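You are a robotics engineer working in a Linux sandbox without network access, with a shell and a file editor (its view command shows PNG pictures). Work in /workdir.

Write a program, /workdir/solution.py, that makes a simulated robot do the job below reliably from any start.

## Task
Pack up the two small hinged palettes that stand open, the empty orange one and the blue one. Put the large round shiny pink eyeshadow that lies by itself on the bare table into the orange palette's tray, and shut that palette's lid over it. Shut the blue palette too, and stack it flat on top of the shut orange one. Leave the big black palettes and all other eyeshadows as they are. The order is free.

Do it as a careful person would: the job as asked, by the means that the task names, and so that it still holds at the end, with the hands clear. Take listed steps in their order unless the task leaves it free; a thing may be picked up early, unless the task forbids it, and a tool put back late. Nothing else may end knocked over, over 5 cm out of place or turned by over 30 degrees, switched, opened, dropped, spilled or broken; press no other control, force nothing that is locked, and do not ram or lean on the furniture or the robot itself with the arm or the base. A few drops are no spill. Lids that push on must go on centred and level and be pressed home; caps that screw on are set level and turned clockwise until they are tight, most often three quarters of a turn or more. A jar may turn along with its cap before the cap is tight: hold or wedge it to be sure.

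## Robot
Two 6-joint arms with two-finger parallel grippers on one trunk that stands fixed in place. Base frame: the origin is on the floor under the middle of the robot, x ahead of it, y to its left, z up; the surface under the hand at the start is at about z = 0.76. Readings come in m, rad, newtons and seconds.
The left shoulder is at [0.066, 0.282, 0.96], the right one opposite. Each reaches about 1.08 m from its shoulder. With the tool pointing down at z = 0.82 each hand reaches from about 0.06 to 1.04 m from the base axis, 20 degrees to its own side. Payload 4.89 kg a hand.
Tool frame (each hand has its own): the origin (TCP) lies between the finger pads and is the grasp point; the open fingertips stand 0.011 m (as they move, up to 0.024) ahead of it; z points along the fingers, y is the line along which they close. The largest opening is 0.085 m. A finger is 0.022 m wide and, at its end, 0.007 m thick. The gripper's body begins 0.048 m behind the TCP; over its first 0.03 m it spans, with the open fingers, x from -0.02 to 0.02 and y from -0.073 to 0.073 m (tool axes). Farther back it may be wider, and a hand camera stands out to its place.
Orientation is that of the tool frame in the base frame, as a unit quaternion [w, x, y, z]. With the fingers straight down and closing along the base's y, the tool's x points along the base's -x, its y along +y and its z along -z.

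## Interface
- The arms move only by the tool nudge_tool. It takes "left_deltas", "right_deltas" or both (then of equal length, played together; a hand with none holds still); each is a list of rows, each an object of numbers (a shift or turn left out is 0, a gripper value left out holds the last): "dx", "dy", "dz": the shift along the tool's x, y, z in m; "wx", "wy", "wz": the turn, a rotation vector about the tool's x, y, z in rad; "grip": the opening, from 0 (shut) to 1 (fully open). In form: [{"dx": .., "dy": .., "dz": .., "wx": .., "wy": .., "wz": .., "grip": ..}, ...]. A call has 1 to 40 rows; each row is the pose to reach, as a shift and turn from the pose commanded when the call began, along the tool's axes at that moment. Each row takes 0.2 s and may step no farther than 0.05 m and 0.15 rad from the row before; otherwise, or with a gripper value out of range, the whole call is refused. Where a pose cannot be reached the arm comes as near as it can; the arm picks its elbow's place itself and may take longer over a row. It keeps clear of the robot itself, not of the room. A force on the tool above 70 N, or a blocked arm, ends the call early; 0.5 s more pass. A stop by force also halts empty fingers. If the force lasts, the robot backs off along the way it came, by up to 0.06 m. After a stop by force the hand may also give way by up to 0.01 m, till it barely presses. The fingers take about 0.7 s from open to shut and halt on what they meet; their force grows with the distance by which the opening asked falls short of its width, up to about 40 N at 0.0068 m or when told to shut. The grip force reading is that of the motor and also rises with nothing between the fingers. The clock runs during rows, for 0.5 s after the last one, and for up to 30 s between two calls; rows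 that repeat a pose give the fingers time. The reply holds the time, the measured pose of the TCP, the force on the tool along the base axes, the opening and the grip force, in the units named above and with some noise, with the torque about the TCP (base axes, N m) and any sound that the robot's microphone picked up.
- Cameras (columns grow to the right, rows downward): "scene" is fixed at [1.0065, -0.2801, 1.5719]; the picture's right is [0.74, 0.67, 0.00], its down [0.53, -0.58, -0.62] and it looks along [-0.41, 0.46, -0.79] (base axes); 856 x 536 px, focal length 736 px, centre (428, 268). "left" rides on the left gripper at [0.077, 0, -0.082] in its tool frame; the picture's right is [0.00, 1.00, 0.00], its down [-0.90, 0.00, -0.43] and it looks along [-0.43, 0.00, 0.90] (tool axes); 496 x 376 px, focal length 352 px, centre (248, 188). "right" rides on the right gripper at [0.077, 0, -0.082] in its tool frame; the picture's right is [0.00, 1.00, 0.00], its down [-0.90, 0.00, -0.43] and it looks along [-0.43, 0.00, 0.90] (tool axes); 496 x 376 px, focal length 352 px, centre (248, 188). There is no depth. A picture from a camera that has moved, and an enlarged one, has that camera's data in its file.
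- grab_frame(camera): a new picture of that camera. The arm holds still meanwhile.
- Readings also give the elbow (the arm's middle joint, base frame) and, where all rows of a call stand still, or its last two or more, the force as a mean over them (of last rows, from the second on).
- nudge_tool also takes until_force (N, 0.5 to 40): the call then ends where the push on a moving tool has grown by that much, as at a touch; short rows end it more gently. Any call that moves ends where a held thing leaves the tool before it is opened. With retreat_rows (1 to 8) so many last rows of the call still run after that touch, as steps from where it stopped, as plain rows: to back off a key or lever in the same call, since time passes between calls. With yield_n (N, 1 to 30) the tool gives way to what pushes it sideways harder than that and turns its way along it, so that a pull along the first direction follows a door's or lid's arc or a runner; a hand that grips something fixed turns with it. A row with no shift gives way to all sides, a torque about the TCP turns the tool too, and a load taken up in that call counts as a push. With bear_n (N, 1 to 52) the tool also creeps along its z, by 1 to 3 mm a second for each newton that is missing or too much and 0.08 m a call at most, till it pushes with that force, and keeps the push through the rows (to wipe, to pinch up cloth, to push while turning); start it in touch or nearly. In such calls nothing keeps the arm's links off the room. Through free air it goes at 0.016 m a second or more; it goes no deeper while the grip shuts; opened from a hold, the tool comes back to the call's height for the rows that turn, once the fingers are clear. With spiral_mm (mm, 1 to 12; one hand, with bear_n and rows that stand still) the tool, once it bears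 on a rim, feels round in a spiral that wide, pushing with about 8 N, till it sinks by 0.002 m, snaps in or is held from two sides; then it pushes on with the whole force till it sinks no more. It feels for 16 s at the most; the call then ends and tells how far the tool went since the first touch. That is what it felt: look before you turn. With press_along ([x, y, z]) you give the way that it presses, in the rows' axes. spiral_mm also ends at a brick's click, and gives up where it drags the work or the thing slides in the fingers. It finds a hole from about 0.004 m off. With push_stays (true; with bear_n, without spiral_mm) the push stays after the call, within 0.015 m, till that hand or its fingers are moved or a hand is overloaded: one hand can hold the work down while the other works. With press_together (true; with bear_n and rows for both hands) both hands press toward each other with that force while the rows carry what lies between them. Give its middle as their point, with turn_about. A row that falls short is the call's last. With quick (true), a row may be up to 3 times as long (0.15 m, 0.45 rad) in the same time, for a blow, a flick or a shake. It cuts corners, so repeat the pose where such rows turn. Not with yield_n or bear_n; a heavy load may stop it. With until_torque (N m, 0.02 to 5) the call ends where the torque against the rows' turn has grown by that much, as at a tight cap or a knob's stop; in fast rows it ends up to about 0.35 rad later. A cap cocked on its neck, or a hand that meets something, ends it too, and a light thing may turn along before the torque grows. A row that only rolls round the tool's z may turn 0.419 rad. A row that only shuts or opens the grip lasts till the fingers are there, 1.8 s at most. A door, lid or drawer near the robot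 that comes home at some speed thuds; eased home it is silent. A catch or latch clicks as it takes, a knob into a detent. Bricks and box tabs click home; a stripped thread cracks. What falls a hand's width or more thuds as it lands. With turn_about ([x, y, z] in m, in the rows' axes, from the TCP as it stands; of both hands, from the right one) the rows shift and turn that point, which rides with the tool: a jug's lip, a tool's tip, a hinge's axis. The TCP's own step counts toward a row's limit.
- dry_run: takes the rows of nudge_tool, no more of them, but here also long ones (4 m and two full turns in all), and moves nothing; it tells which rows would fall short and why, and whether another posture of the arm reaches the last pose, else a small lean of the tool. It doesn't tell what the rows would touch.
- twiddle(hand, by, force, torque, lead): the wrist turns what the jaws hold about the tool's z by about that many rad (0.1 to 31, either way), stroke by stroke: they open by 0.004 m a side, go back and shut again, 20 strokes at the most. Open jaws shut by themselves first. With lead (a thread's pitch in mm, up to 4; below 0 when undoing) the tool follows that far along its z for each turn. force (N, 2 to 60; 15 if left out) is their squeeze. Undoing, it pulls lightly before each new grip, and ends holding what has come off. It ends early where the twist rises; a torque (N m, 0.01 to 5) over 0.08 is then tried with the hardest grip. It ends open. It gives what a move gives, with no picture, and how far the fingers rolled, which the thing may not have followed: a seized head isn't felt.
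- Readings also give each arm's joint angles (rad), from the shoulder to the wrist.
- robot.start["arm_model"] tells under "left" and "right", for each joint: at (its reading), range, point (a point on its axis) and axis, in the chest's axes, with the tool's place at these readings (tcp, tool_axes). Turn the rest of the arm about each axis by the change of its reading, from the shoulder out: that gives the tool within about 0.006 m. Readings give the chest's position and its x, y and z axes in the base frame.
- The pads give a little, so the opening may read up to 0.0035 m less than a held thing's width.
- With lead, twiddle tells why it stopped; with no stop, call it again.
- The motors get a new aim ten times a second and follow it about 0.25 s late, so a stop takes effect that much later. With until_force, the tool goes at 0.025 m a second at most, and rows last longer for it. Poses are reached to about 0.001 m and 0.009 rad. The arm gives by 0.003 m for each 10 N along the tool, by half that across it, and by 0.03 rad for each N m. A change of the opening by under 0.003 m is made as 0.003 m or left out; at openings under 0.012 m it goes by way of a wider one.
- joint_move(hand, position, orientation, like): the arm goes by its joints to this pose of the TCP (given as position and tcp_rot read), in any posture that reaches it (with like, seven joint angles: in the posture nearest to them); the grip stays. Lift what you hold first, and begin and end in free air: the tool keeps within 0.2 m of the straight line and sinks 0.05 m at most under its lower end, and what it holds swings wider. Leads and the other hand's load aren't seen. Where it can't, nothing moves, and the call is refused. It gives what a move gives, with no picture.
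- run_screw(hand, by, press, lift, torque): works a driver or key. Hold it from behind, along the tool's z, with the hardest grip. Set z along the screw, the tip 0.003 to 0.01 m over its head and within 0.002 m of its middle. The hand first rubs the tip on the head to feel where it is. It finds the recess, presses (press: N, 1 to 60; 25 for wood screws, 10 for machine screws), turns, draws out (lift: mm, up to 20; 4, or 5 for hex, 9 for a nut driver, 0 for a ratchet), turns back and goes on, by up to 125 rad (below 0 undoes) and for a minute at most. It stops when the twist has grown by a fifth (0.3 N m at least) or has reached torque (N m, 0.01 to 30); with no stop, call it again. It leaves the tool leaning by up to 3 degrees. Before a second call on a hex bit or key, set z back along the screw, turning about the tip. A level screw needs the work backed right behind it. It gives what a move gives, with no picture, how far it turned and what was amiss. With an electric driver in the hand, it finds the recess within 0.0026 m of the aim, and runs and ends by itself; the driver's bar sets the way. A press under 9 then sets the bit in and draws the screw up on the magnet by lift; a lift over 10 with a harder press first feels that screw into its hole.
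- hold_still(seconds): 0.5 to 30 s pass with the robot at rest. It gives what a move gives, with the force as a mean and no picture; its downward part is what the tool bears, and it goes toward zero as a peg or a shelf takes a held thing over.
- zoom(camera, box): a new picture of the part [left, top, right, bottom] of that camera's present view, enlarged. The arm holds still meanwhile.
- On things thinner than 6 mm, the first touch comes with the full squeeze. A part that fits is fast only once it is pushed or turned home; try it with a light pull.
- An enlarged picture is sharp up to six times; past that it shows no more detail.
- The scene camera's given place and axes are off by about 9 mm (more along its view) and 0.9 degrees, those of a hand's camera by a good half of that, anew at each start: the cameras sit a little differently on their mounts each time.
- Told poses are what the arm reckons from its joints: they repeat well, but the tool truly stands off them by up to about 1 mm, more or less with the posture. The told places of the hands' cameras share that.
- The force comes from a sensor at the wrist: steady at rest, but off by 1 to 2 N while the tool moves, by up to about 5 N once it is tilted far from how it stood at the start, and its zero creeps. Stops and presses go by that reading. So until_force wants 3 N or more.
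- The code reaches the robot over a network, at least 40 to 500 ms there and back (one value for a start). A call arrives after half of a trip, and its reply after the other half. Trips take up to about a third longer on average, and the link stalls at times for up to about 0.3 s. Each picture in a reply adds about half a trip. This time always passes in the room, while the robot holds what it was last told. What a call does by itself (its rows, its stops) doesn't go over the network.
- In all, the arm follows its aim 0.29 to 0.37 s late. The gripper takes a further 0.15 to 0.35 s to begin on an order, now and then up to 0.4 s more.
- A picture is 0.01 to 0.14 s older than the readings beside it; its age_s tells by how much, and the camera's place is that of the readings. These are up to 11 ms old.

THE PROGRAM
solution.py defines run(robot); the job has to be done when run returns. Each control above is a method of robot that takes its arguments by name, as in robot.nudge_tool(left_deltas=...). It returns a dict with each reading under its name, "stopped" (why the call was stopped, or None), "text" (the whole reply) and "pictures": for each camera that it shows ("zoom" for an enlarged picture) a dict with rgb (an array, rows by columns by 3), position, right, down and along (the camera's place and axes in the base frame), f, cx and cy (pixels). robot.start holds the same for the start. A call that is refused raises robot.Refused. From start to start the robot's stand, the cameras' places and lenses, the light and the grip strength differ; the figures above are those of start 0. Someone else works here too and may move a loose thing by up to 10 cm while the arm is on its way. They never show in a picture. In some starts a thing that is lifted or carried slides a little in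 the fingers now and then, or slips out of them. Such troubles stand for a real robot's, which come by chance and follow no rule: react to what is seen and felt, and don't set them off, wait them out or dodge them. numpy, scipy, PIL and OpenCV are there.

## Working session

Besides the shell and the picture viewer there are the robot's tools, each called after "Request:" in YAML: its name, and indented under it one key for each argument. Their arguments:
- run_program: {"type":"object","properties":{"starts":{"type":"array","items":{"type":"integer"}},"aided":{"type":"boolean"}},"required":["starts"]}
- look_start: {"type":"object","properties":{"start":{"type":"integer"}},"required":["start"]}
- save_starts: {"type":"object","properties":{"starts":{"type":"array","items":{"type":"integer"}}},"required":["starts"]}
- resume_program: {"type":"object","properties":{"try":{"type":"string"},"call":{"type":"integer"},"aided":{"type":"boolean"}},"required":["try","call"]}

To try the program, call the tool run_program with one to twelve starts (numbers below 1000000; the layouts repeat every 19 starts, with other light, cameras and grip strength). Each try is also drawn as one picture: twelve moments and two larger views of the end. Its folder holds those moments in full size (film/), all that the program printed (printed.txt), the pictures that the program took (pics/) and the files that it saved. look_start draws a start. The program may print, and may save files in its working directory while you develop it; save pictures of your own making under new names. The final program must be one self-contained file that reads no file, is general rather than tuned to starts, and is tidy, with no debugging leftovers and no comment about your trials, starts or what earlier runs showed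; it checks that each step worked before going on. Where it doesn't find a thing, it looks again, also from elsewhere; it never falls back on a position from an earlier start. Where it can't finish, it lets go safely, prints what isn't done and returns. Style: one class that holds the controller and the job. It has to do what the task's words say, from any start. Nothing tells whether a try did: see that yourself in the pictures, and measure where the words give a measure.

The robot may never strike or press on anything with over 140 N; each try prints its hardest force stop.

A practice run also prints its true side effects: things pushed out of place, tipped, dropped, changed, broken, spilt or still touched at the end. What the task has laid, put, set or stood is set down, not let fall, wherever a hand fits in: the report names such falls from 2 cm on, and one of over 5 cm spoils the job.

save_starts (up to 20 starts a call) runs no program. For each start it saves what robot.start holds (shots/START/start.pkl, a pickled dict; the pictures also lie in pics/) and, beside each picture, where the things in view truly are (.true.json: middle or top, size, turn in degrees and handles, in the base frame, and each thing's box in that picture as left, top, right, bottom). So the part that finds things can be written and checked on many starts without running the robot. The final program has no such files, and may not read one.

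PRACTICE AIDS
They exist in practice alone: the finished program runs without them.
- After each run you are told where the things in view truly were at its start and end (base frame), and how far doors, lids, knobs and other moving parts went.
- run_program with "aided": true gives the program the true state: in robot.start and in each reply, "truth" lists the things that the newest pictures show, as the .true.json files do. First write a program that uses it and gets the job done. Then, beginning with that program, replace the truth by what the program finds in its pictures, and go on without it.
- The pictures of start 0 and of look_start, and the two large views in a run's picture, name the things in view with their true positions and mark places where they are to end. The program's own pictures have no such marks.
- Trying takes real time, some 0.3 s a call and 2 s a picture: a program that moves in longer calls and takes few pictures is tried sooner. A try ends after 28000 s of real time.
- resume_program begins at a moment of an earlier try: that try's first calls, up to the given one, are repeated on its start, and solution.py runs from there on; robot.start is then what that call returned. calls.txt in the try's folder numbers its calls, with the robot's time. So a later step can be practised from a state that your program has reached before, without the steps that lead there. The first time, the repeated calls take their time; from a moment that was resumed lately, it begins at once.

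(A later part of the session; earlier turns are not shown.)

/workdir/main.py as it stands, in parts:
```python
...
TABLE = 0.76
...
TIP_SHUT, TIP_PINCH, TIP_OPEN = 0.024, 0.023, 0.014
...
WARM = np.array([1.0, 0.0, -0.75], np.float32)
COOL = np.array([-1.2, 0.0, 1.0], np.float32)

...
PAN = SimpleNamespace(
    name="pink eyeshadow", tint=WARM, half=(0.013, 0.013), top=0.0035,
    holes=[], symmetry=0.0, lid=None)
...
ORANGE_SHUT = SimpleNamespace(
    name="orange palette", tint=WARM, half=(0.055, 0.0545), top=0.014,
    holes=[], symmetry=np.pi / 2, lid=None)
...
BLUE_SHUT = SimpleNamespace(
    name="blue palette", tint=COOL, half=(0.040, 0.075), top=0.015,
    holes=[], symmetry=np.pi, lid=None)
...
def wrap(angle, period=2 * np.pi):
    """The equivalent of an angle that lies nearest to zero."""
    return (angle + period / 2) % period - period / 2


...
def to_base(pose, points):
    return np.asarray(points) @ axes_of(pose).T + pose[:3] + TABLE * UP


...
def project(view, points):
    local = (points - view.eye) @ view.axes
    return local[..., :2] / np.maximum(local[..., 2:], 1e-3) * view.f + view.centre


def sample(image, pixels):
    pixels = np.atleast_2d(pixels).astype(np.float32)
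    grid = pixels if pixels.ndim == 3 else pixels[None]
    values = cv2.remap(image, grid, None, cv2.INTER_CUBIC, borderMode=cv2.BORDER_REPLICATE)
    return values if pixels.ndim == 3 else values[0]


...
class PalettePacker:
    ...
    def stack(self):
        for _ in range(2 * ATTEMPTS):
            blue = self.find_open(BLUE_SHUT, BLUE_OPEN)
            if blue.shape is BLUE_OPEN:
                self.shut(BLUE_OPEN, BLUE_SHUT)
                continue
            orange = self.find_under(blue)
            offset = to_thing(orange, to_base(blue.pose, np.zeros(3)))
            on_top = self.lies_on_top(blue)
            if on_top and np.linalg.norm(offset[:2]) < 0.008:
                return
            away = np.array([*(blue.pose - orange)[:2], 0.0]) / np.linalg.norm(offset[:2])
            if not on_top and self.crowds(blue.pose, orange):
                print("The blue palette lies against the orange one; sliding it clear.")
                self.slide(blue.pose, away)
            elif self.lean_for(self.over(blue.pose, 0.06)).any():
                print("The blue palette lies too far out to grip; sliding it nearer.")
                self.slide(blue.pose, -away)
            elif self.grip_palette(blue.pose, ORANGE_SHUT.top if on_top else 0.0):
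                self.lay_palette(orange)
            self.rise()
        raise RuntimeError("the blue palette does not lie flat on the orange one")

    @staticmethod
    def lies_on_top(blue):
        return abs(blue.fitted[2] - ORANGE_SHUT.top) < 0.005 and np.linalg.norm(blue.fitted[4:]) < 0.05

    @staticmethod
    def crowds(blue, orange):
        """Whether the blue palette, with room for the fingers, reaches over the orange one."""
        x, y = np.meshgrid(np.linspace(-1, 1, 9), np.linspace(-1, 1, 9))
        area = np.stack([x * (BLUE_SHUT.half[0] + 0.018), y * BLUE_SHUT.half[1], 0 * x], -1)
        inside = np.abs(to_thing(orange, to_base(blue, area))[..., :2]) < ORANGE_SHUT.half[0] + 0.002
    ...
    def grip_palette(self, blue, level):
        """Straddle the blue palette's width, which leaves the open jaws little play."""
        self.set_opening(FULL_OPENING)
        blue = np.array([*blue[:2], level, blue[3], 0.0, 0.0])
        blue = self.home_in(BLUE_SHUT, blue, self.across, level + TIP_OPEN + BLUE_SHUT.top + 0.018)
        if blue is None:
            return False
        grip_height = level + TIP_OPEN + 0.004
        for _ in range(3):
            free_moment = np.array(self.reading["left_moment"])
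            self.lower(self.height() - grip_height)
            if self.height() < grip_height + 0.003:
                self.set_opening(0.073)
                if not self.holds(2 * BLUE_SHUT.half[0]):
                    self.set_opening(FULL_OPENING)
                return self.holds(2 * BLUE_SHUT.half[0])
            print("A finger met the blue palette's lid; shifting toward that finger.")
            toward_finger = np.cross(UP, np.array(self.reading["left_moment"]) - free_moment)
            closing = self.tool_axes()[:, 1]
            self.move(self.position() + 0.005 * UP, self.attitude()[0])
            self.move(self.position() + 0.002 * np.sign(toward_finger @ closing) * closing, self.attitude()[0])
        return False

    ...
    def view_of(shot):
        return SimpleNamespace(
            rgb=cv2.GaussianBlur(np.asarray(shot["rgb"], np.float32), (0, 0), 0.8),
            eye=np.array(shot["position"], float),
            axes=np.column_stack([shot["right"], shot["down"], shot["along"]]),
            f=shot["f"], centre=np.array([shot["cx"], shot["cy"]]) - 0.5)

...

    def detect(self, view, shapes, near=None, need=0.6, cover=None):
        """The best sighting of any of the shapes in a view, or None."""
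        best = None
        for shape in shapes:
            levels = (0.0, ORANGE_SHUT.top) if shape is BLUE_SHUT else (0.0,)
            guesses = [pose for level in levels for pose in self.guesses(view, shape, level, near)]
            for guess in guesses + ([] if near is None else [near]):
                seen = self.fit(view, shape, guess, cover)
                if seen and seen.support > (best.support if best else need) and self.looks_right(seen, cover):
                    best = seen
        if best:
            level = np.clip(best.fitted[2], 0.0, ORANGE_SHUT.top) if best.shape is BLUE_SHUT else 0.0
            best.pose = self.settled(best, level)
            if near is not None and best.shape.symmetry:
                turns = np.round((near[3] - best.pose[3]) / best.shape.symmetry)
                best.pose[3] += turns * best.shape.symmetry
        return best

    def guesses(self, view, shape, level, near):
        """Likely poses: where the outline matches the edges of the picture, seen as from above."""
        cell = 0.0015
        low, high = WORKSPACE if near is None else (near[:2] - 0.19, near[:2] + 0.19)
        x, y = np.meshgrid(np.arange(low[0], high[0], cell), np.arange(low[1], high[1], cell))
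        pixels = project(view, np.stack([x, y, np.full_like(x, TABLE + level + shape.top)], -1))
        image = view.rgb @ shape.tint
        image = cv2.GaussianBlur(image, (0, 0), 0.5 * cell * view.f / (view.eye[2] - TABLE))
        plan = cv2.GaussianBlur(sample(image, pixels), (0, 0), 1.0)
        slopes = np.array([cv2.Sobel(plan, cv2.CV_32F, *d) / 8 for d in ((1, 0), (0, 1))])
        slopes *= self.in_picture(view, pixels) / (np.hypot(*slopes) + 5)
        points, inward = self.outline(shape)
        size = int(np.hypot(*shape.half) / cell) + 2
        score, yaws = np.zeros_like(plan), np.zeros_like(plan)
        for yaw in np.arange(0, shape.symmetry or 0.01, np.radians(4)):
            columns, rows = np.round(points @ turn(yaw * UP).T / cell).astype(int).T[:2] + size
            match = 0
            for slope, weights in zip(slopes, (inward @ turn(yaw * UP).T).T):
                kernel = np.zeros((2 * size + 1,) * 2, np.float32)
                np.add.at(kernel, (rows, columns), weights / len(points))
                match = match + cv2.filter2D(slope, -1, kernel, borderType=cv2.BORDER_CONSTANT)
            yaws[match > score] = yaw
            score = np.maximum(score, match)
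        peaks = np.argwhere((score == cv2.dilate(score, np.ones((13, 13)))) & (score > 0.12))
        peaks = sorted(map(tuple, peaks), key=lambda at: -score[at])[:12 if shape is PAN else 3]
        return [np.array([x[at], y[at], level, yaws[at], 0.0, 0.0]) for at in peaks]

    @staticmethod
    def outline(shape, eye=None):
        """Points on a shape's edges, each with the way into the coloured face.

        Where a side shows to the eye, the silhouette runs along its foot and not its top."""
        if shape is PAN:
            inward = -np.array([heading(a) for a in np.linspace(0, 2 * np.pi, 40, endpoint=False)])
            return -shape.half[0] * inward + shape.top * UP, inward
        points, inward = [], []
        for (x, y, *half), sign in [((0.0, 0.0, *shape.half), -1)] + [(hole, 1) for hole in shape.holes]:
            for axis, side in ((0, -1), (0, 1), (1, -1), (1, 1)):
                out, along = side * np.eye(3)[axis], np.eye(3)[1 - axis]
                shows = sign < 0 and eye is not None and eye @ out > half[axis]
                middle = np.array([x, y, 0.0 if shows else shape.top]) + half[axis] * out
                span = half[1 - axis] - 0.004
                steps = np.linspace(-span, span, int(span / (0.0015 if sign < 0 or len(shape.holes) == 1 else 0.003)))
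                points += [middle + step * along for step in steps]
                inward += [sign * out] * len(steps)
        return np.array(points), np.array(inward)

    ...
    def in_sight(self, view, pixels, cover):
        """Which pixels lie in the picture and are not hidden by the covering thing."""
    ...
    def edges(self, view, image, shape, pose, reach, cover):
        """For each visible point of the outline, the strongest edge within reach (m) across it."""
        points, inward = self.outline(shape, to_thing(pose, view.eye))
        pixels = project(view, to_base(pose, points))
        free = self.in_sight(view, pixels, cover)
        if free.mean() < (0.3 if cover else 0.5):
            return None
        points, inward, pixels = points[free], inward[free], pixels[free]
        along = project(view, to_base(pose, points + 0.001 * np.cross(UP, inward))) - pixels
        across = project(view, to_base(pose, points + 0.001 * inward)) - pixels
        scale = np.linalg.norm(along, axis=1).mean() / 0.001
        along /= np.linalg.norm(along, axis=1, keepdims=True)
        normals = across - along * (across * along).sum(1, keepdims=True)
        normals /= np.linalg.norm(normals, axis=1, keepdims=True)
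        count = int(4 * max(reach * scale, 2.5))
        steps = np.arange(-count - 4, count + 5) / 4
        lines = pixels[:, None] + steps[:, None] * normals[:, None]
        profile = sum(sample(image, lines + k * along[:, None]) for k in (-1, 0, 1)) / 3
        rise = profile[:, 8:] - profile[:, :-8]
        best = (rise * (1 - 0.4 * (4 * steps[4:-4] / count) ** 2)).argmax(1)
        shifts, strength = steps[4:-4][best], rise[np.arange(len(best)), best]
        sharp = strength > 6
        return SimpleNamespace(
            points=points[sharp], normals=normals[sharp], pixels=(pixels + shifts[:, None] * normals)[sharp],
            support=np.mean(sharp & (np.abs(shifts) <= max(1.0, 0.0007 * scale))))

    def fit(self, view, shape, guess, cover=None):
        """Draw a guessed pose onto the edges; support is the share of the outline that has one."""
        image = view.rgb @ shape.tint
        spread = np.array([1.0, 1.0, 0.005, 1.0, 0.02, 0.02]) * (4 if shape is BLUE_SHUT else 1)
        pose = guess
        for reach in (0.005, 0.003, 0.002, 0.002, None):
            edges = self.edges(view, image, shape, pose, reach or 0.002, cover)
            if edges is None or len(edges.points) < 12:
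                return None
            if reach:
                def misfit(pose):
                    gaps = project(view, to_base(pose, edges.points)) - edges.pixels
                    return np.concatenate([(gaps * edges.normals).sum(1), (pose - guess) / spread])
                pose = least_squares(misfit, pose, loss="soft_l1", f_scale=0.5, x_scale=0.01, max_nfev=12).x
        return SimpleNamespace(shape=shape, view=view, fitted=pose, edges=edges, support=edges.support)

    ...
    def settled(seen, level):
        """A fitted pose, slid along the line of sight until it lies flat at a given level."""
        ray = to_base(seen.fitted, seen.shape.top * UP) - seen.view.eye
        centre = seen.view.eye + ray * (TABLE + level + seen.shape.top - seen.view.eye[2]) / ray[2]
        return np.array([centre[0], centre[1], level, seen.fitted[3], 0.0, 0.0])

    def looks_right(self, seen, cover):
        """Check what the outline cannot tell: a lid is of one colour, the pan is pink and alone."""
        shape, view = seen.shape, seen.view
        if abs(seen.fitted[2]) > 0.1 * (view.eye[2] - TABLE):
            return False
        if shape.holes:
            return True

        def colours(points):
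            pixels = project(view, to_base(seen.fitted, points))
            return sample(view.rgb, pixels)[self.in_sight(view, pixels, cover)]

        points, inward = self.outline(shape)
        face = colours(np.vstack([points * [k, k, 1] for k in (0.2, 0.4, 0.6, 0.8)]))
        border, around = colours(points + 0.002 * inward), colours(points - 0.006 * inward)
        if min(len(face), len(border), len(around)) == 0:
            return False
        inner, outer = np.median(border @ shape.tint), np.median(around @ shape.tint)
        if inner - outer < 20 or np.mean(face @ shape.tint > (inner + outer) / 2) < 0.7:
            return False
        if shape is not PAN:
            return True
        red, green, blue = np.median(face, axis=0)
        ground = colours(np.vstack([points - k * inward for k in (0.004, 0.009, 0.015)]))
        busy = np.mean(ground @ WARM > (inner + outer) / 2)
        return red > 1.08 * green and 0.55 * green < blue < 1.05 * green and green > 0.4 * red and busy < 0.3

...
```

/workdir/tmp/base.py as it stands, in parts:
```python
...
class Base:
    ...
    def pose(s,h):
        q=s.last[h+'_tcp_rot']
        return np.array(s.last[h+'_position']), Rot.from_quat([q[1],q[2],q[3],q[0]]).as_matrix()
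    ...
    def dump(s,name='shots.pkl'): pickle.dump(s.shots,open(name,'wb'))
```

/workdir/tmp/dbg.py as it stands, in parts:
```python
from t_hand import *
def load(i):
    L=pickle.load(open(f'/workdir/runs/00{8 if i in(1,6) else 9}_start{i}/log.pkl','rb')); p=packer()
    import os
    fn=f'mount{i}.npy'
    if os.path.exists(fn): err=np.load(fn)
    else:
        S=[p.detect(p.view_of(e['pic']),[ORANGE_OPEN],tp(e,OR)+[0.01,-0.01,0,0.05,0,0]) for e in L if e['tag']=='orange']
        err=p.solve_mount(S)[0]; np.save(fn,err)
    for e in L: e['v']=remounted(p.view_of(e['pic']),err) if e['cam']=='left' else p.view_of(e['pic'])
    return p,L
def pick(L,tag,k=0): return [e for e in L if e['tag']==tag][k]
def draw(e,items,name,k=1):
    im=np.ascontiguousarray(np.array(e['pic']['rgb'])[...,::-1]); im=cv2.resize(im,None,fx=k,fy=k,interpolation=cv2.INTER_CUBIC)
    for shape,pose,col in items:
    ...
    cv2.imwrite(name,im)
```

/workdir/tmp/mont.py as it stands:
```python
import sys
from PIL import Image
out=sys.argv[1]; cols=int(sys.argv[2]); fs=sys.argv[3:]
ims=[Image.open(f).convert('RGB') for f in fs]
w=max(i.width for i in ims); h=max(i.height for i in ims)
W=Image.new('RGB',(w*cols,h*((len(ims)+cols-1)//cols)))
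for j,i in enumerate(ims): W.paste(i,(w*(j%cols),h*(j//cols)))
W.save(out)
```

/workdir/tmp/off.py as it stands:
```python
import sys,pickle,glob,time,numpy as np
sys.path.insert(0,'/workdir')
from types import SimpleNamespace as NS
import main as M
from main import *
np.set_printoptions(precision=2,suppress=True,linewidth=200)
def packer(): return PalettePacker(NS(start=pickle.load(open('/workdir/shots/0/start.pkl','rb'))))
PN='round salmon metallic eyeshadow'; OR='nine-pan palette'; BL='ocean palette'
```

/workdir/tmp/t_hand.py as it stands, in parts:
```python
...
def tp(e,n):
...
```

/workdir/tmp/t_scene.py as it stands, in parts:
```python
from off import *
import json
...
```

```bash
cd /workdir && python3 - <<'EOF'
import re
s=open('main.py').read()
s=s.replace("COOL = np.array([-1.2, 0.0, 1.0], np.float32)","COOL = np.array([-0.45, -0.6, 1.0], np.float32)")
a=s.index("    def detect(self"); b=s.index("    def guesses(self")
s=s[:a]+'''    def detect(self, view, shapes, near=None, need=0.6, cover=None):
        """The best sighting of the first of the shapes that shows in a view, or None."""
        def merit(seen):
            return seen.support - (0.0 if near is None else 2 * np.linalg.norm((seen.fitted - near)[:2]))

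        for shape in shapes:
            levels = (0.0, ORANGE_SHUT.top) if shape is BLUE_SHUT else (0.0,)
            guesses = [pose for level in levels for pose in self.guesses(view, shape, level, near)]
            fits = [self.fit(view, shape, guess, cover, may_tilt=shape is BLUE_SHUT)
                    for guess in guesses + ([] if near is None else [near])]
            fits = [seen for seen in fits if seen and seen.support > need and self.looks_right(seen, cover)]
            if fits:
                best = max(fits, key=merit)
                best.pose = self.settled(best, np.clip(best.fitted[2], 0.0, levels[-1]))
                if near is not None and shape.symmetry:
                    best.pose[3] = near[3] + wrap(best.pose[3] - near[3], shape.symmetry)
                return best
        return None

'''+s[b:]
s=s.replace("def fit(self, view, shape, guess, cover=None):","def fit(self, view, shape, guess, cover=None, may_tilt=False):")
s=s.replace("spread = np.array([1.0, 1.0, 0.005, 1.0, 0.02, 0.02]) * (4 if shape is BLUE_SHUT else 1)","spread = np.array([1.0, 1.0, 0.02, 1.0, 0.08, 0.08] if may_tilt else [1.0, 1.0, 0.005, 1.0, 0.001, 0.001])")
s=s.replace("if free.mean() < (0.3 if cover else 0.5):","if free.mean() < (0.3 if cover else 0.45):")
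a=s.index("    def looks_right(self"); b=s.index("    @staticmethod\n    def lid_point")
s=s[:a]+'''    def looks_right(self, seen, cover):
        """Check what the outline cannot tell: only a shut palette is of one colour, the pan is pink and alone."""
        shape, view = seen.shape, seen.view
        points, inward = (part[:self.outer_count(shape)] for part in self.outline(shape))

        def colours(*places):
            pixels = project(view, to_base(seen.fitted, np.vstack(places)))
            return sample(view.rgb, pixels)[self.in_sight(view, pixels, cover)]

        face = colours(*(points * [k, k, 1] for k in (0.2, 0.4, 0.6, 0.8, 0.92 if cover else 0.7)))
        border = colours(points + 0.002 * inward)
        ground = colours(*(points - k * inward for k in (0.004, 0.009, 0.015)))
        if min(len(face), len(border), len(ground)) == 0 or abs(seen.fitted[2]) > 0.1 * (view.eye[2] - TABLE):
            return False
        colour = np.median(face if shape is PAN else border, axis=0)
        step = (colour - np.median(ground, axis=0)) @ shape.tint
        if step < 20:
            return False
        if shape is PAN:
            red, green, blue = colour
            alone = np.mean((colour - ground) @ WARM < step / 2) < 0.3
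            return alone and 0.4 * red < green < 0.93 * red and 0.55 * green < blue < 1.05 * green
        varied = np.median(np.linalg.norm(face - colour, axis=1)) > 0.26 * np.linalg.norm(colour)
        return varied == bool(shape.holes)

'''+s[b:]
s=s.replace("points, inward = (part[:self.outer_count(shape)] for part in self.outline(shape))","points, inward = self.outline(shape, with_holes=False)")
s=s.replace("def outline(shape, eye=None):","def outline(shape, eye=None, with_holes=True):")
s=s.replace("+ [(hole, 1) for hole in shape.holes]:","+ [(hole, 1) for hole in shape.holes if with_holes]:")
open('main.py','w').write(s)
EOF
cd tmp && cat > t_fp.py <<'EOF'
from dbg import *
def one(i):
    p,L=load(i); out=[]
    for e in L:
        v=e['v']
        if e['cam']!='left' and e['tag']!='end': continue
        if e['tag'] in ('pangrip','panheld','panover','pandown','bluegrip','blueheld','blueover','bluedown','pannear','bluenear'): continue
        c=np.array([*e['p'][:2],0,0,0,0]) if e['cam']=='left' and e['tag']!='over' else None
        for g in p.guesses(v,PAN,0,c):
            s=p.fit(v,PAN,g)
            if s and s.support>0.45 and p.looks_right(s,None):
                q=p.settled(s,0); dd=np.linalg.norm(q[:2]-tp(e,PN)[:2])
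                if dd>0.012: out.append(f"{i} {e['tag']} FP pan {q[:2]} s{s.support:.2f} z{s.fitted[2]*1000:.0f} true {tp(e,PN)[:2]} orange {tp(e,OR)[:2]}")
    return out
if __name__=='__main__':
    with Pool(2) as P:
        for o in P.map(one,range(1,13)): print('\n'.join(o))
EOF
time python3 t_fp.py
```

```text
1 over FP pan [ 1.   -0.12] s1.00 z1 true [ 0.57 -0.13] orange [0.67 0.  ]
1 pan FP pan [0.74 0.01] s0.60 z0 true [ 0.57 -0.13] orange [0.67 0.  ]
1 blue FP pan [ 0.73 -0.  ] s0.50 z-0 true [ 0.65 -0.02] orange [0.67 0.  ]
1 shut ocean palette FP pan [ 0.73 -0.  ] s0.57 z0 true [ 0.65 -0.02] orange [0.67 0.  ]
1 end FP pan [0.68 0.06] s0.80 z0 true [ 0.65 -0.02] orange [0.67 0.  ]
1 end FP pan [0.74 0.  ] s0.78 z-0 true [ 0.65 -0.02] orange [0.67 0.  ]
2 over FP pan [ 1.04 -0.15] s0.97 z1 true [ 0.61 -0.17] orange [ 0.7  -0.04]
2 filled FP pan [0.81 0.07] s0.70 z-0 true [ 0.69 -0.05] orange [ 0.7  -0.04]
2 blue FP pan [ 0.76 -0.04] s0.70 z2 true [ 0.69 -0.05] orange [ 0.7  -0.04]
2 shut ocean palette FP pan [ 0.76 -0.04] s0.67 z1 true [ 0.69 -0.05] orange [ 0.7  -0.04]
2 end FP pan [0.53 0.33] s0.68 z-0 true [ 0.69 -0.05] orange [ 0.7  -0.04]
3 pan FP pan [0.81 0.01] s0.62 z3 true [ 0.64 -0.13] orange [0.73 0.  ]
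3 filled FP pan [0.85 0.11] s0.60 z-0 true [ 0.72 -0.02] orange [0.73 0.  ]
3 blue FP pan [ 0.8 -0. ] s0.59 z2 true [ 0.72 -0.02] orange [0.73 0.  ]
3 shut ocean palette FP pan [ 0.8 -0. ] s0.58 z0 true [ 0.72 -0.02] orange [0.73 0.  ]
3 end FP pan [0.72 0.08] s0.57 z-0 true [ 0.72 -0.02] orange [0.73 0.  ]
3 end FP pan [0.78 0.02] s0.50 z0 true [ 0.72 -0.02] orange [0.73 0.  ]
4 over FP pan [ 1.   -0.11] s0.95 z2 true [ 0.57 -0.13] orange [0.67 0.  ]
4 over FP pan [ 1.07 -0.  ] s1.00 z-0 true [ 0.57 -0.13] orange [0.67 0.  ]
4 pan FP pan [0.74 0.01] s0.60 z0 true [ 0.57 -0.13] orange [0.67 0.  ]
4 filled FP pan [0.77 0.11] s0.75 z-9 true [ 0.65 -0.02] orange [0.67 0.  ]
4 blue FP pan [ 0.73 -0.  ] s0.70 z3 true [ 0.65 -0.02] orange [0.67 0.  ]
4 shut ocean palette FP pan [ 0.73 -0.  ] s0.67 z2 true [ 0.65 -0.02] orange [0.67 0.  ]
4 stack FP pan [0.71 0.02] s0.50 z7 true [ 0.65 -0.02] orange [0.67 0.  ]
4 end FP pan [0.66 0.06] s0.70 z0 true [ 0.65 -0.02] orange [0.67 0.  ]
4 end FP pan [0.72 0.  ] s0.72 z-0 true [ 0.65 -0.02] orange [0.67 0.  ]
5 over FP pan [ 1.05 -0.14] s1.00 z2 true [ 0.61 -0.17] orange [ 0.7  -0.04]
5 orange FP pan [0.73 0.06] s0.47 z4 true [ 0.61 -0.17] orange [ 0.7  -0.04]
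5 pan FP pan [ 0.77 -0.02] s0.62 z-0 true [ 0.61 -0.17] orange [ 0.7  -0.04]
5 filled FP pan [0.81 0.07] s0.47 z-0 true [ 0.69 -0.05] orange [ 0.7  -0.04]
5 blue FP pan [ 0.77 -0.04] s0.47 z3 true [ 0.69 -0.05] orange [ 0.7  -0.04]
5 shut ocean palette FP pan [ 0.77 -0.04] s0.50 z0 true [ 0.69 -0.05] orange [ 0.7  -0.04]
5 stack FP pan [ 0.74 -0.01] s0.53 z3 true [ 0.69 -0.05] orange [ 0.7  -0.04]
5 end FP pan [ 0.77 -0.03] s0.80 z-0 true [ 0.69 -0.05] orange [ 0.7  -0.04]
5 end FP pan [0.71 0.03] s0.75 z0 true [ 0.69 -0.05] orange [ 0.7  -0.04]
5 end FP pan [ 0.9  -0.19] s0.91 z1 true [ 0.69 -0.05] orange [ 0.7  -0.04]
6 over FP pan [0.98 0.28] s0.70 z-0 true [ 0.64 -0.13] orange [0.73 0.  ]
6 over FP pan [1.   0.26] s0.80 z-0 true [ 0.64 -0.13] orange [0.73 0.  ]
6 orange FP pan [0.76 0.09] s0.53 z21 true [ 0.64 -0.13] orange [0.73 0.  ]
6 pan FP pan [0.67 0.  ] s0.50 z-14 true [ 0.64 -0.13] orange [0.73 0.  ]
6 pan FP pan [0.81 0.01] s0.60 z2 true [ 0.64 -0.13] orange [0.73 0.  ]
6 filled FP pan [0.84 0.11] s0.72 z-0 true [ 0.72 -0.02] orange [0.73 0.  ]
6 shut ocean palette FP pan [ 0.8 -0. ] s0.50 z1 true [ 0.72 -0.02] orange [0.73 0.  ]
6 end FP pan [0.74 0.07] s0.82 z0 true [ 0.72 -0.02] orange [0.73 0.  ]
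6 end FP pan [0.8  0.01] s0.75 z0 true [ 0.72 -0.02] orange [0.73 0.  ]
7 over FP pan [ 1.01 -0.11] s0.93 z3 true [ 0.57 -0.13] orange [0.67 0.  ]
7 filled FP pan [0.77 0.11] s0.62 z0 true [ 0.65 -0.01] orange [0.67 0.  ]
7 blue FP pan [ 0.73 -0.  ] s0.79 z-1 true [ 0.65 -0.01] orange [0.67 0.  ]
7 shut ocean palette FP pan [ 0.73 -0.  ] s0.71 z0 true [ 0.65 -0.01] orange [0.67 0.  ]
7 stack FP pan [0.7  0.03] s0.47 z-0 true [ 0.65 -0.01] orange [0.67 0.  ]
7 end FP pan [0.47 0.24] s0.70 z-0 true [ 0.65 -0.01] orange [0.67 0.  ]
8 over FP pan [ 1.04 -0.15] s0.95 z1 true [ 0.61 -0.17] orange [ 0.7  -0.04]
8 pan FP pan [ 0.77 -0.02] s0.62 z0 true [ 0.61 -0.17] orange [ 0.7  -0.04]
8 pan FP pan [ 0.76 -0.01] s0.72 z-0 true [ 0.61 -0.17] orange [ 0.7  -0.04]
8 filled FP pan [0.81 0.07] s0.70 z-0 true [ 0.68 -0.05] orange [ 0.7  -0.04]
8 blue FP pan [ 0.76 -0.04] s0.69 z10 true [ 0.68 -0.05] orange [ 0.7  -0.04]
8 stack FP pan [ 0.74 -0.01] s0.50 z-0 true [ 0.68 -0.05] orange [ 0.7  -0.04]
8 end FP pan [0.69 0.03] s0.80 z-0 true [ 0.68 -0.05] orange [ 0.7  -0.04]
8 end FP pan [ 0.76 -0.02] s0.78 z-0 true [ 0.68 -0.05] orange [ 0.7  -0.04]
9 over FP pan [ 1.01 -0.11] s1.00 z3 true [ 0.57 -0.13] orange [0.67 0.  ]
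9 filled FP pan [0.77 0.11] s0.78 z-0 true [ 0.65 -0.02] orange [0.67 0.  ]
9 shut ocean palette FP pan [ 0.73 -0.  ] s0.64 z7 true [ 0.65 -0.02] orange [0.67 0.  ]
9 end FP pan [0.66 0.08] s0.53 z0 true [ 0.65 -0.02] orange [0.67 0.  ]
10 pan FP pan [ 0.77 -0.02] s0.65 z1 true [ 0.61 -0.17] orange [ 0.7  -0.04]
10 filled FP pan [0.81 0.07] s0.70 z0 true [ 0.69 -0.05] orange [ 0.7  -0.04]
10 stack FP pan [ 0.74 -0.01] s0.55 z4 true [ 0.69 -0.05] orange [ 0.7  -0.04]
10 end FP pan [0.7  0.04] s0.57 z-0 true [ 0.69 -0.05] orange [ 0.7  -0.04]
10 end FP pan [ 0.76 -0.02] s0.53 z0 true [ 0.69 -0.05] orange [ 0.7  -0.04]
11 over FP pan [ 1.01 -0.11] s0.97 z3 true [ 0.57 -0.13] orange [0.67 0.  ]
11 orange FP pan [0.69 0.09] s0.50 z-0 true [ 0.57 -0.13] orange [0.67 0.  ]
11 pan FP pan [0.74 0.01] s0.53 z1 true [ 0.57 -0.13] orange [0.67 0.  ]
11 filled FP pan [0.77 0.11] s0.70 z-8 true [ 0.65 -0.02] orange [0.67 0.  ]
11 blue FP pan [ 0.73 -0.  ] s0.68 z3 true [ 0.65 -0.02] orange [0.67 0.  ]
11 shut ocean palette FP pan [ 0.73 -0.  ] s0.70 z1 true [ 0.65 -0.02] orange [0.67 0.  ]
11 end FP pan [0.67 0.06] s0.68 z-0 true [ 0.65 -0.02] orange [0.67 0.  ]
11 end FP pan [0.73 0.  ] s0.65 z0 true [ 0.65 -0.02] orange [0.67 0.  ]
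12 over FP pan [ 1.04 -0.15] s0.97 z1 true [ 0.61 -0.17] orange [ 0.7  -0.04]
12 pan FP pan [ 0.77 -0.02] s0.68 z-0 true [ 0.61 -0.17] orange [ 0.7  -0.04]
12 filled FP pan [ 0.79 -0.01] s0.47 z1 true [ 0.68 -0.05] orange [ 0.7  -0.04]
12 blue FP pan [ 0.76 -0.04] s0.62 z6 true [ 0.68 -0.05] orange [ 0.7  -0.04]
12 shut ocean palette FP pan [ 0.76 -0.04] s0.70 z3 true [ 0.68 -0.05] orange [ 0.7  -0.04]
12 stack FP pan [ 0.74 -0.01] s0.50 z-0 true [ 0.68 -0.05] orange [ 0.7  -0.04]
real	0m38.464s
user	1m11.748s
sys	0m0.809s
```

```bash
cd /workdir/tmp && cat > d3.py <<'EOF'
from dbg import *
k=0
for i,tag,xy in ((1,'over',(1,-0.12)),(4,'over',(1.07,0)),(5,'end',(0.9,-0.19)),(6,'over',(1.0,0.26))):
    p,L=load(i); e=pick(L,tag); v=e['v']; it=[]
    for g in p.guesses(v,PAN,0,None):
        s=p.fit(v,PAN,g)
        if s and s.support>0.45 and p.looks_right(s,None): it.append((PAN,s.fitted,(0,255,0)))
    k+=1; draw(e,it,f'a{k}.png')
EOF
python3 d3.py && python3 mont.py m.png 2 a1.png a2.png a3.png a4.png
```

```text
(no output)
```

View /workdir/tmp/m.png

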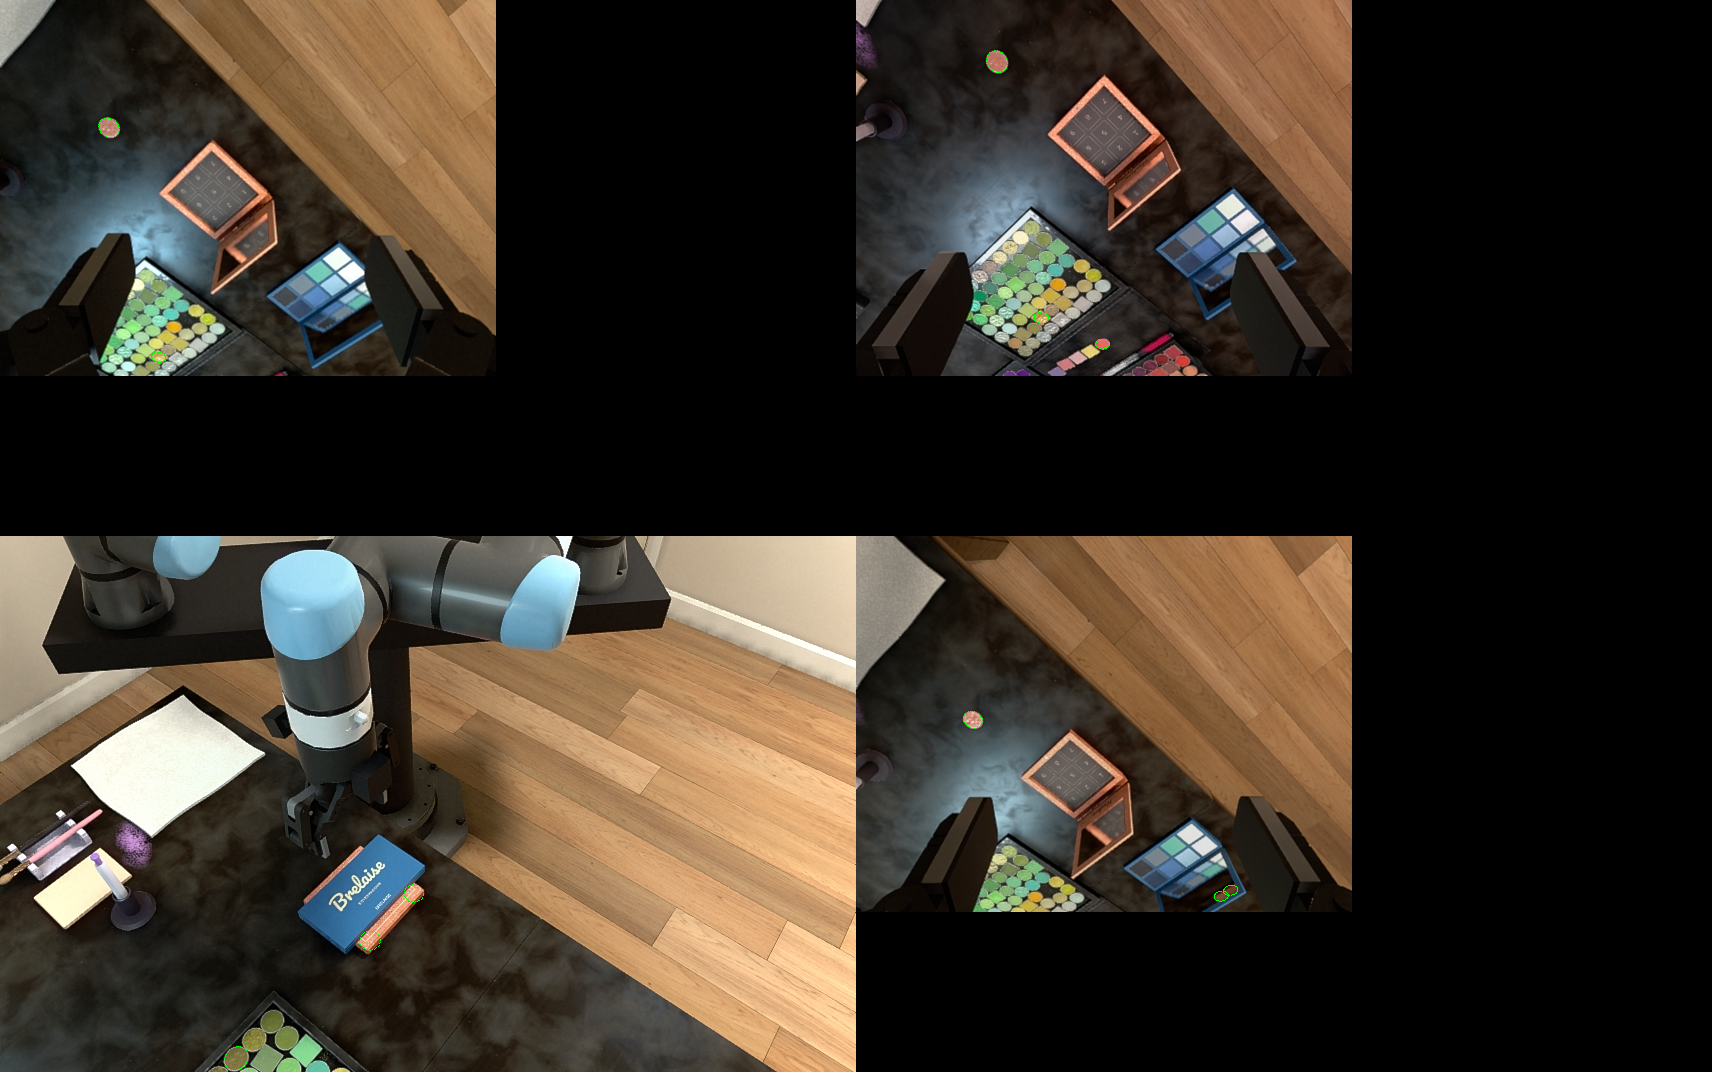

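```bash
cd /workdir/tmp && cat > d4.py <<'EOF'
from dbg import *
import json
def stats(p,s):
    v=s.view; pts,inw=p.outline(PAN)
    col=lambda P: sample(v.rgb,project(v,to_base(s.fitted,P)))
    face=col(np.vstack([pts*[k,k,1] for k in (0.2,0.4,0.6,0.8)])); c=np.median(face,0)
    g=col(np.vstack([pts-k*inw for k in (0.004,0.009,0.015)])); gm=np.median(g,0)
    step=(c-gm)@WARM
    return [s.support,c[0],c[1]/c[0],c[2]/c[0],step,np.mean((face-gm)@WARM>step/2),np.mean(np.linalg.norm(g-gm,axis=1)>0.3*np.linalg.norm(c-gm)),np.mean(np.max(g[:,:2],1)-g[:,2]>0.5*(c[0]-c[2]))]
def one(i):
    out=[]; p=packer(); V=[]
    d=pickle.load(open(f'/workdir/shots/{i}/start.pkl','rb'))
    T={t['name']:t for t in json.load(open(f'/workdir/shots/{i}/pics/000_scene.true.json'))['things'] if 'centre' in t}
    V.append(('scene',p.view_of(d['pictures']['scene']),None,np.array(T[PN]['centre'][:2]),0.04))
    if 1<=i<=12:
        p,L=load(i)
        for e in L:
            if e['cam']=='left' and e['tag'] not in ('pangrip','panheld','panover','pandown','bluegrip','blueheld','blueover','bluedown','bluenear'):
                V.append((e['tag'],e['v'],np.array([*e['p'][:2],0,0,0,0]) if e['tag']!='over' else None,tp(e,PN)[:2],0.012))
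    for tag,v,c,t,tol in V:
        for g in p.guesses(v,PAN,0,c):
            s=p.fit(v,PAN,g)
            if s and s.support>0.5 and abs(s.fitted[2])<0.1*(v.eye[2]-TABLE):
                out.append((i,tag,np.linalg.norm(p.settled(s,0)[:2]-t)<tol,stats(p,s),p.settled(s,0)[:2]))
    return out
if __name__=='__main__':
    with Pool(2) as P: R=sum(P.map(one,range(19)),[])
    pickle.dump(R,open('panstats.pkl','wb'))
    for tag in set(r[1] for r in R if r[2]):
        a=np.array([r[3] for r in R if r[2] and r[1]==tag]); print(tag,len(a),a.min(0),a.max(0))
    F=[r for r in R if not r[2] and 0.42<r[3][2]<0.85 and 0.3<r[3][3]<0.85 and r[3][4]>35 and r[3][5]>0.8]
    print(len(F))
    for r in sorted(F,key=lambda r:r[3][6])[:20]: print(r[0],r[1],np.array(r[3]),r[4])
EOF
time python3 d4.py
```

```text
pannear 13 [  1.   149.23   0.62   0.52  76.51   0.99   0.     0.  ] [  1.   222.34   0.71   0.64 112.8    1.     0.15   0.  ]
pan 12 [  1.   168.35   0.61   0.52  83.64   1.     0.     0.  ] [  1.   251.53   0.68   0.59 123.42   1.     0.     0.  ]
over 12 [  1.   166.75   0.62   0.54  84.89   1.     0.     0.  ] [  1.   252.14   0.76   0.66 115.15   1.     0.     0.  ]
scene 19 [  1.   140.94   0.6    0.47  75.16   1.     0.     0.  ] [  1.   233.27   0.68   0.6  113.09   1.     0.     0.  ]
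stack 12 [ 0.6  98.63  1.04  1.12 44.53  0.62  0.28  0.13] [  0.7  178.37   1.21   1.42  92.58   0.66   0.6    0.19]
filled 24 [  0.93 168.62   0.61   0.51  73.9    1.     0.07   0.05] [  1.   252.77   0.71   0.62 102.32   1.     0.23   0.07]
panlost 2 [  1.   155.14   0.67   0.58  76.09   1.     0.03   0.  ] [  1.   189.45   0.67   0.59  91.47   1.     0.05   0.  ]
orange 24 [  1.   143.23   0.6    0.5   74.88   1.     0.     0.  ] [  1.   253.27   0.73   0.65 113.54   1.     0.12   0.08]
65
10 filled [  0.7  217.22   0.7    0.61  82.43   1.     0.04   0.33] [0.81 0.07]
8 filled [  0.7  222.33   0.62   0.54 100.32   0.96   0.05   0.34] [0.81 0.07]
11 pannear [  1.   189.07   0.67   0.59  94.77   1.     0.05   0.  ] [ 0.58 -0.16]
6 filled [  0.72 223.82   0.63   0.52  98.27   0.97   0.06   0.33] [0.84 0.11]
3 filled [  0.6  247.92   0.69   0.57  88.76   0.96   0.07   0.38] [0.85 0.11]
11 filled [  0.7  241.5    0.62   0.52 107.6    0.91   0.07   0.35] [0.77 0.11]
4 filled [  0.75 250.23   0.58   0.5  114.67   0.93   0.07   0.33] [0.77 0.11]
9 filled [  0.78 253.26   0.71   0.61  89.97   0.94   0.08   0.39] [0.77 0.11]
2 filled [  0.7  214.73   0.62   0.53  94.93   0.86   0.12   0.37] [0.81 0.07]
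4 over [  1.   231.96   0.45   0.42 136.41   1.     0.18   0.14] [ 1.07 -0.  ]
4 scene [  0.6  136.19   0.6    0.46  75.76   0.88   0.24   0.22] [ 0.59 -0.  ]
3 scene [  0.57 182.16   0.7    0.55  82.02   0.93   0.35   0.22] [ 0.72 -0.06]
3 scene [  0.6  181.02   0.67   0.52  92.47   0.89   0.36   0.2 ] [0.65 0.01]
16 scene [  0.6  129.97   0.62   0.46  72.71   1.     0.38   0.32] [ 0.77 -0.03]
8 pan [  0.62 137.93   0.62   0.48  48.56   0.85   0.39   0.44] [ 0.77 -0.02]
4 scene [  0.53 127.51   0.6    0.47  63.83   0.98   0.4    0.29] [0.73 0.  ]
3 pan [  0.62 183.08   0.61   0.46  64.37   0.85   0.42   0.47] [0.81 0.01]
4 blue [  0.7  248.71   0.65   0.51 124.92   0.97   0.42   0.42] [ 0.73 -0.  ]
11 scene [  0.65 132.08   0.64   0.5   72.43   0.88   0.42   0.23] [ 0.6 -0. ]
2 blue [  0.7  232.94   0.71   0.56 112.15   1.     0.42   0.4 ] [ 0.76 -0.04]
real	0m43.008s
user	1m22.720s
sys	0m0.898s
```

```bash
cd /workdir && python3 - <<'EOF'
s=open('main.py').read()
old=s[s.index("            red, green, blue = colour\n"):s.index("        varied = np.median(")]
new='''            red, green, blue = colour
            whole = seen.support > 0.8 and np.mean((colour - face) @ WARM < step / 2) > 0.9
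            alone = np.mean(ground[:, :2].max(1) - ground[:, 2] > (red - blue) / 2) < 0.28
            return whole and alone and 0.52 * red < green < 0.85 * red and 0.42 * red < blue < 0.78 * red
'''
s=s.replace(old,new)
open('main.py','w').write(s)
EOF
cd tmp && (time python3 t_fp.py) 2>&1 | grep -v '^$' | head; python3 t_hand.py; grep -nE "blue shut|NONE|t1[0-9]\.|filled.*\| shut|shutor open|oce open" hand.txt | cut -c1-130; python3 t_scene.py | tail -19
```

```text
6 end FP pan [0.74 0.07] s0.82 z0 true [ 0.72 -0.02] orange [0.73 0.  ]
real	0m58.871s
user	1m30.854s
sys	0m1.034s
130: bluenear NONE
193: pannear NONE
199: blue NONE
0 1.00   10mm z  2  -0 | 0.96    8mm z -3  44 | 0.91    9mm z -4  44 6.5s
1 1.00   15mm z  0  -0 | 0.75   14mm z-10  44 | 0.79   14mm z 13  45 3.9s
2 1.00   18mm z -0   1 | 1.00   14mm z-20  45 | 0.81   11mm z-18  45 5.9s
3 1.00   14mm z  5   0 | 0.94   14mm z  4  45 | 0.96   14mm z  3  45 5.4s
4 1.00    8mm z  1  -0 | 0.65    7mm z -1  45 | 0.81    3mm z  5  45 5.5s
5 1.00   13mm z  1  -0 | 0.72   13mm z  5  45 | 0.79   14mm z 17  45 4.6s
6 1.00   15mm z -0  -2 | 0.53   16mm z  1  45 | 0.74   12mm z  0  46 6.3s
7 1.00   16mm z  7  -0 | 1.00   15mm z  2  46 | 0.91   14mm z -1  45 5.1s
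8 1.00    3mm z  0   0 | 0.73    6mm z 38  46 | 0.78    8mm z 23  45 6.0s
9 1.00   12mm z -0  -2 | 0.82   13mm z -6  45 | 0.86   15mm z  4  45 5.8s
10 1.00    8mm z  1  -0 | 0.91    7mm z -1  45 | 0.86   10mm z 15  45 4.5s
11 1.00   10mm z  1  -0 | 0.66    8mm z  5  45 | 0.80    8mm z 12  45 4.5s
12 1.00   24mm z 13   0 | 0.99   22mm z 12  45 | 0.75   19mm z 17  44 5.7s
13 1.00    7mm z  0  -0 | 1.00   12mm z-14  47 | 0.84   18mm z-16  46 5.4s
14 1.00   12mm z  0   0 | 0.93   11mm z -4  44 | 0.83   12mm z -2  44 6.3s
15 1.00   19mm z -0   2 | 1.00   21mm z-16  45 | 0.89   23mm z-24  45 5.9s
16 1.00    5mm z  3   0 | 0.77    5mm z -2  44 | 0.79    4mm z 12  45 4.7s
17 1.00   14mm z -0   2 | 1.00   15mm z-23  45 | 0.83   15mm z-23  45 4.3s
18 1.00   24mm z -0   1 | 1.00   25mm z  2  46 | 0.90   34mm z -3  46 4.3s
```

```bash
cd /workdir/tmp && grep -E "^ blue " hand.txt | cut -c1-90 | paste - - ; cat > d5.py <<'EOF'
from dbg import *
p,L=load(11); e=pick(L,'blue',0); v=e['v']; near=tp(e,BL)+np.array([0.005,-0.005,0,0.03,0,0])
for g in p.guesses(v,BLUE_OPEN,0,near)+[near]:
    s=p.fit(v,BLUE_OPEN,g)
    print(g*1000, s and (s.support,s.fitted*1000,p.looks_right(s,None)))
draw(e,[(BLUE_OPEN,s.fitted,(0,255,0))],'a1.png',2)
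EOF
python3 d5.py
```

```text
 blue open s0.76 e(-0.0,36.5) y-0.4 z0.5 t0.0 lid 45 101 0.44	 blue open s0.93 e(0.0,-0.2) y-0.5 z0.5 t0.0 lid 45 102 0.93
 blue open s0.80 e(-0.3,-0.0) y0.2 z1.2 t0.0 lid 45 101 0.83	 blue open s0.88 e(0.0,0.2) y-0.0 z0.9 t0.0 lid 45 102 0.93
 blue open s0.78 e(0.1,37.4) y-0.4 z-0.0 t0.0 lid 45 101 0.44	 blue open s0.95 e(0.1,0.8) y-0.4 z0.2 t0.0 lid 45 102 0.96
 blue open s0.81 e(-0.1,-0.1) y-0.2 z1.7 t0.0 lid 45 101 0.86	 blue open s0.90 e(0.4,-0.0) y-0.3 z0.8 t0.0 lid 45 101 0.99
 blue open s0.77 e(0.2,35.9) y0.2 z0.6 t0.0 lid 45 101 0.44	 blue open s0.89 e(0.6,-0.6) y0.1 z0.2 t0.0 lid 45 102 0.98
 blue open s0.80 e(0.7,0.8) y0.7 z1.8 t0.0 lid 46 101 0.88	 blue open s0.94 e(1.0,0.4) y0.6 z0.9 t0.0 lid 46 101 0.98
 blue open s0.86 e(0.2,-1.5) y0.4 z1.4 t0.0 lid 45 101 0.64	 blue open s0.98 e(0.9,-1.0) y0.2 z0.3 t0.0 lid 45 102 0.97
 blue open s0.82 e(-1.0,1.2) y-0.3 z1.1 t0.0 lid 45 101 0.79	 blue open s0.98 e(-0.3,1.1) y-0.5 z0.4 t0.0 lid 45 102 0.96
 blue open s0.83 e(-1.4,-1.6) y0.2 z2.1 t0.0 lid 45 101 0.85	 blue open s0.97 e(-1.0,-1.6) y0.1 z0.8 t0.0 lid 45 102 0.97
 blue open s0.85 e(-1.2,0.4) y0.0 z1.6 t0.0 lid 45 101 0.75	 blue open s0.96 e(-0.8,0.1) y-0.3 z0.6 t0.0 lid 45 102 0.98
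 blue NONE	 blue open s0.86 e(0.8,-0.2) y0.7 z0.5 t0.0 lid 46 102 0.96
 blue open s0.86 e(-0.9,0.1) y0.0 z1.8 t0.0 lid 45 101 0.65	 blue open s0.95 e(-0.6,-0.4) y-0.1 z0.8 t0.0 lid 45 102 0.96
[828.   163.     0.   767.94   0.     0.  ] (np.float64(0.8111111111111111), array([826.96, 163.49,   1.62, 800.6 ,  -0.05,   0.  ]), False)
[ 826.5   214.      0.   2373.65    0.      0.  ] (np.float64(0.3148148148148148), array([ 826.58,  213.79,   -1.42, 2366.82,   -0.03,   -0.33]), np.True_)
[801.   188.5    0.   767.94   0.     0.  ] (np.float64(0.7251184834123223), array([801.08, 188.53,   0.44, 798.3 ,   0.21,   0.05]), False)
[832.  158.    0.  815.4   0.    0. ] (np.float64(0.8111111111111111), array([826.95, 163.5 ,   1.63, 800.59,  -0.05,   0.  ]), False)
```

View /workdir/tmp/a1.png

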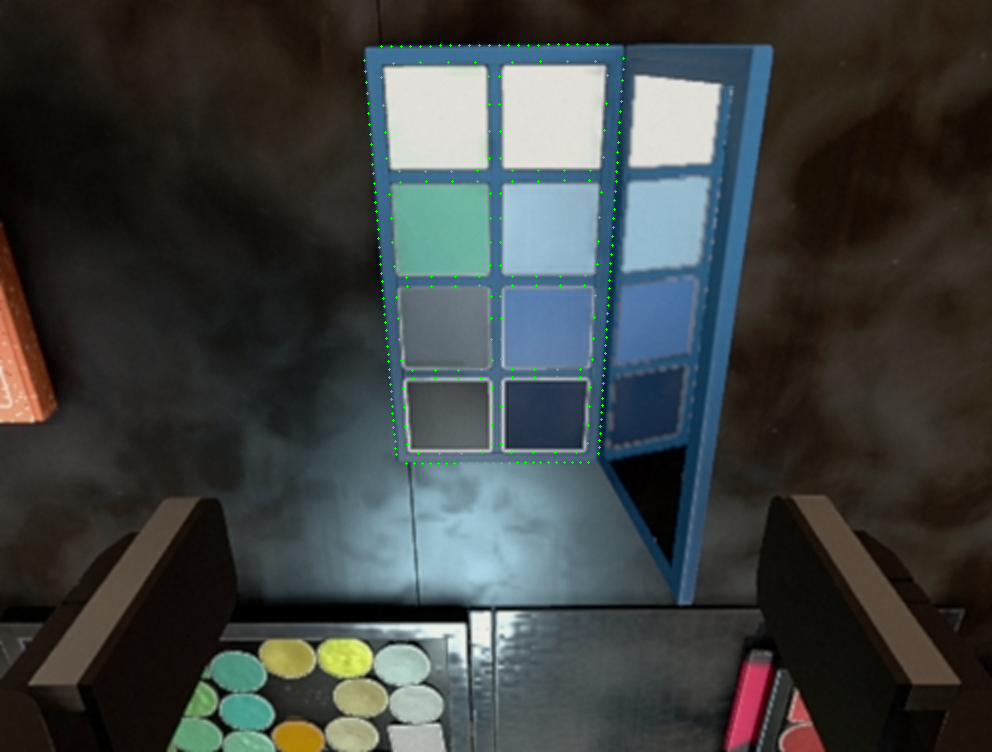

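```bash
cd /workdir && python3 - <<'EOF'
s=open('main.py').read()
s=s.replace('''        if step < 20:
            return False
''','')
s=s.replace('''            whole = seen.support > 0.8 and np.mean(''','''            whole = seen.support > 0.8 and step > 35 and np.mean(''')
s=s.replace("        return varied == bool(shape.holes)\n","        return varied if shape.holes else step > 15 and not varied\n")
s=s.replace('''            return seen.support - (0.0 if near is None else 2 * np.linalg.norm((seen.fitted - near)[:2]))''','''            distance = 0.0 if near is None else np.linalg.norm((seen.fitted - near)[:2])
            return seen.support * seen.edges.visible - 2 * distance''')
s=s.replace('''            support=np.mean(sharp & (np.abs(shifts)''','''            visible=free.mean(), support=np.mean(sharp & (np.abs(shifts)''')
s=s.replace("self.across, level + TIP_OPEN + BLUE_SHUT.top + 0.018)","self.across, level + TIP_OPEN + BLUE_SHUT.top + 0.036)")
s=s.replace('''            on_top = self.lies_on_top(blue)
''','''            on_top = blue.pose[2] > ORANGE_SHUT.top / 2 and np.abs(offset[:2]).max() < ORANGE_SHUT.half[0] - 0.008
''')
a=s.index("    @staticmethod\n    def lies_on_top"); b=s.index("    @staticmethod\n    def crowds")
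s=s[:a]+s[b:]
open('main.py','w').write(s)
EOF
cd tmp && python3 t_hand.py; grep -nE "blue shut|NONE|t1[0-9]\.|filled.*\| shut|shutor open|oce open|,3[0-9]\.[0-9]\)" hand.txt | cut -c1-130; grep -E "^ stack" hand.txt | head -8; cp ../main.py ../solution.py
```

```text
130: bluenear NONE
193: pannear NONE
 stack shut s0.96 e(0.3,0.4) y-0.8 z14.7 t0.2 | shut s0.96 e(1.0,0.7) y-0.5 z3.5 t0.0
 stack shut s0.93 e(3.0,0.4) y-0.5 z13.4 t5.6 | shut s1.00 e(1.5,0.5) y-0.6 z1.1 t0.0
 stack shut s0.94 e(-0.2,-0.5) y0.5 z15.0 t1.0 | shut s0.96 e(1.2,0.1) y-0.1 z3.4 t0.0
 stack shut s0.90 e(2.6,0.0) y1.2 z13.6 t5.9 | shut s1.00 e(1.7,-0.1) y-0.4 z1.1 t0.0
 stack shut s0.97 e(0.0,0.4) y0.1 z14.4 t0.4 | shut s0.96 e(1.0,0.7) y-0.4 z2.6 t0.0
 stack shut s0.91 e(3.0,1.2) y0.0 z13.6 t6.3 | shut s1.00 e(1.5,0.7) y-0.4 z-0.0 t0.0
 stack shut s1.00 e(-0.5,0.6) y-0.1 z14.4 t0.7 | shut s0.96 e(1.6,0.2) y-0.3 z2.7 t0.0
 stack shut s0.90 e(2.4,0.6) y-0.3 z12.9 t4.6 | shut s1.00 e(2.1,0.0) y-0.6 z1.6 t0.0
```

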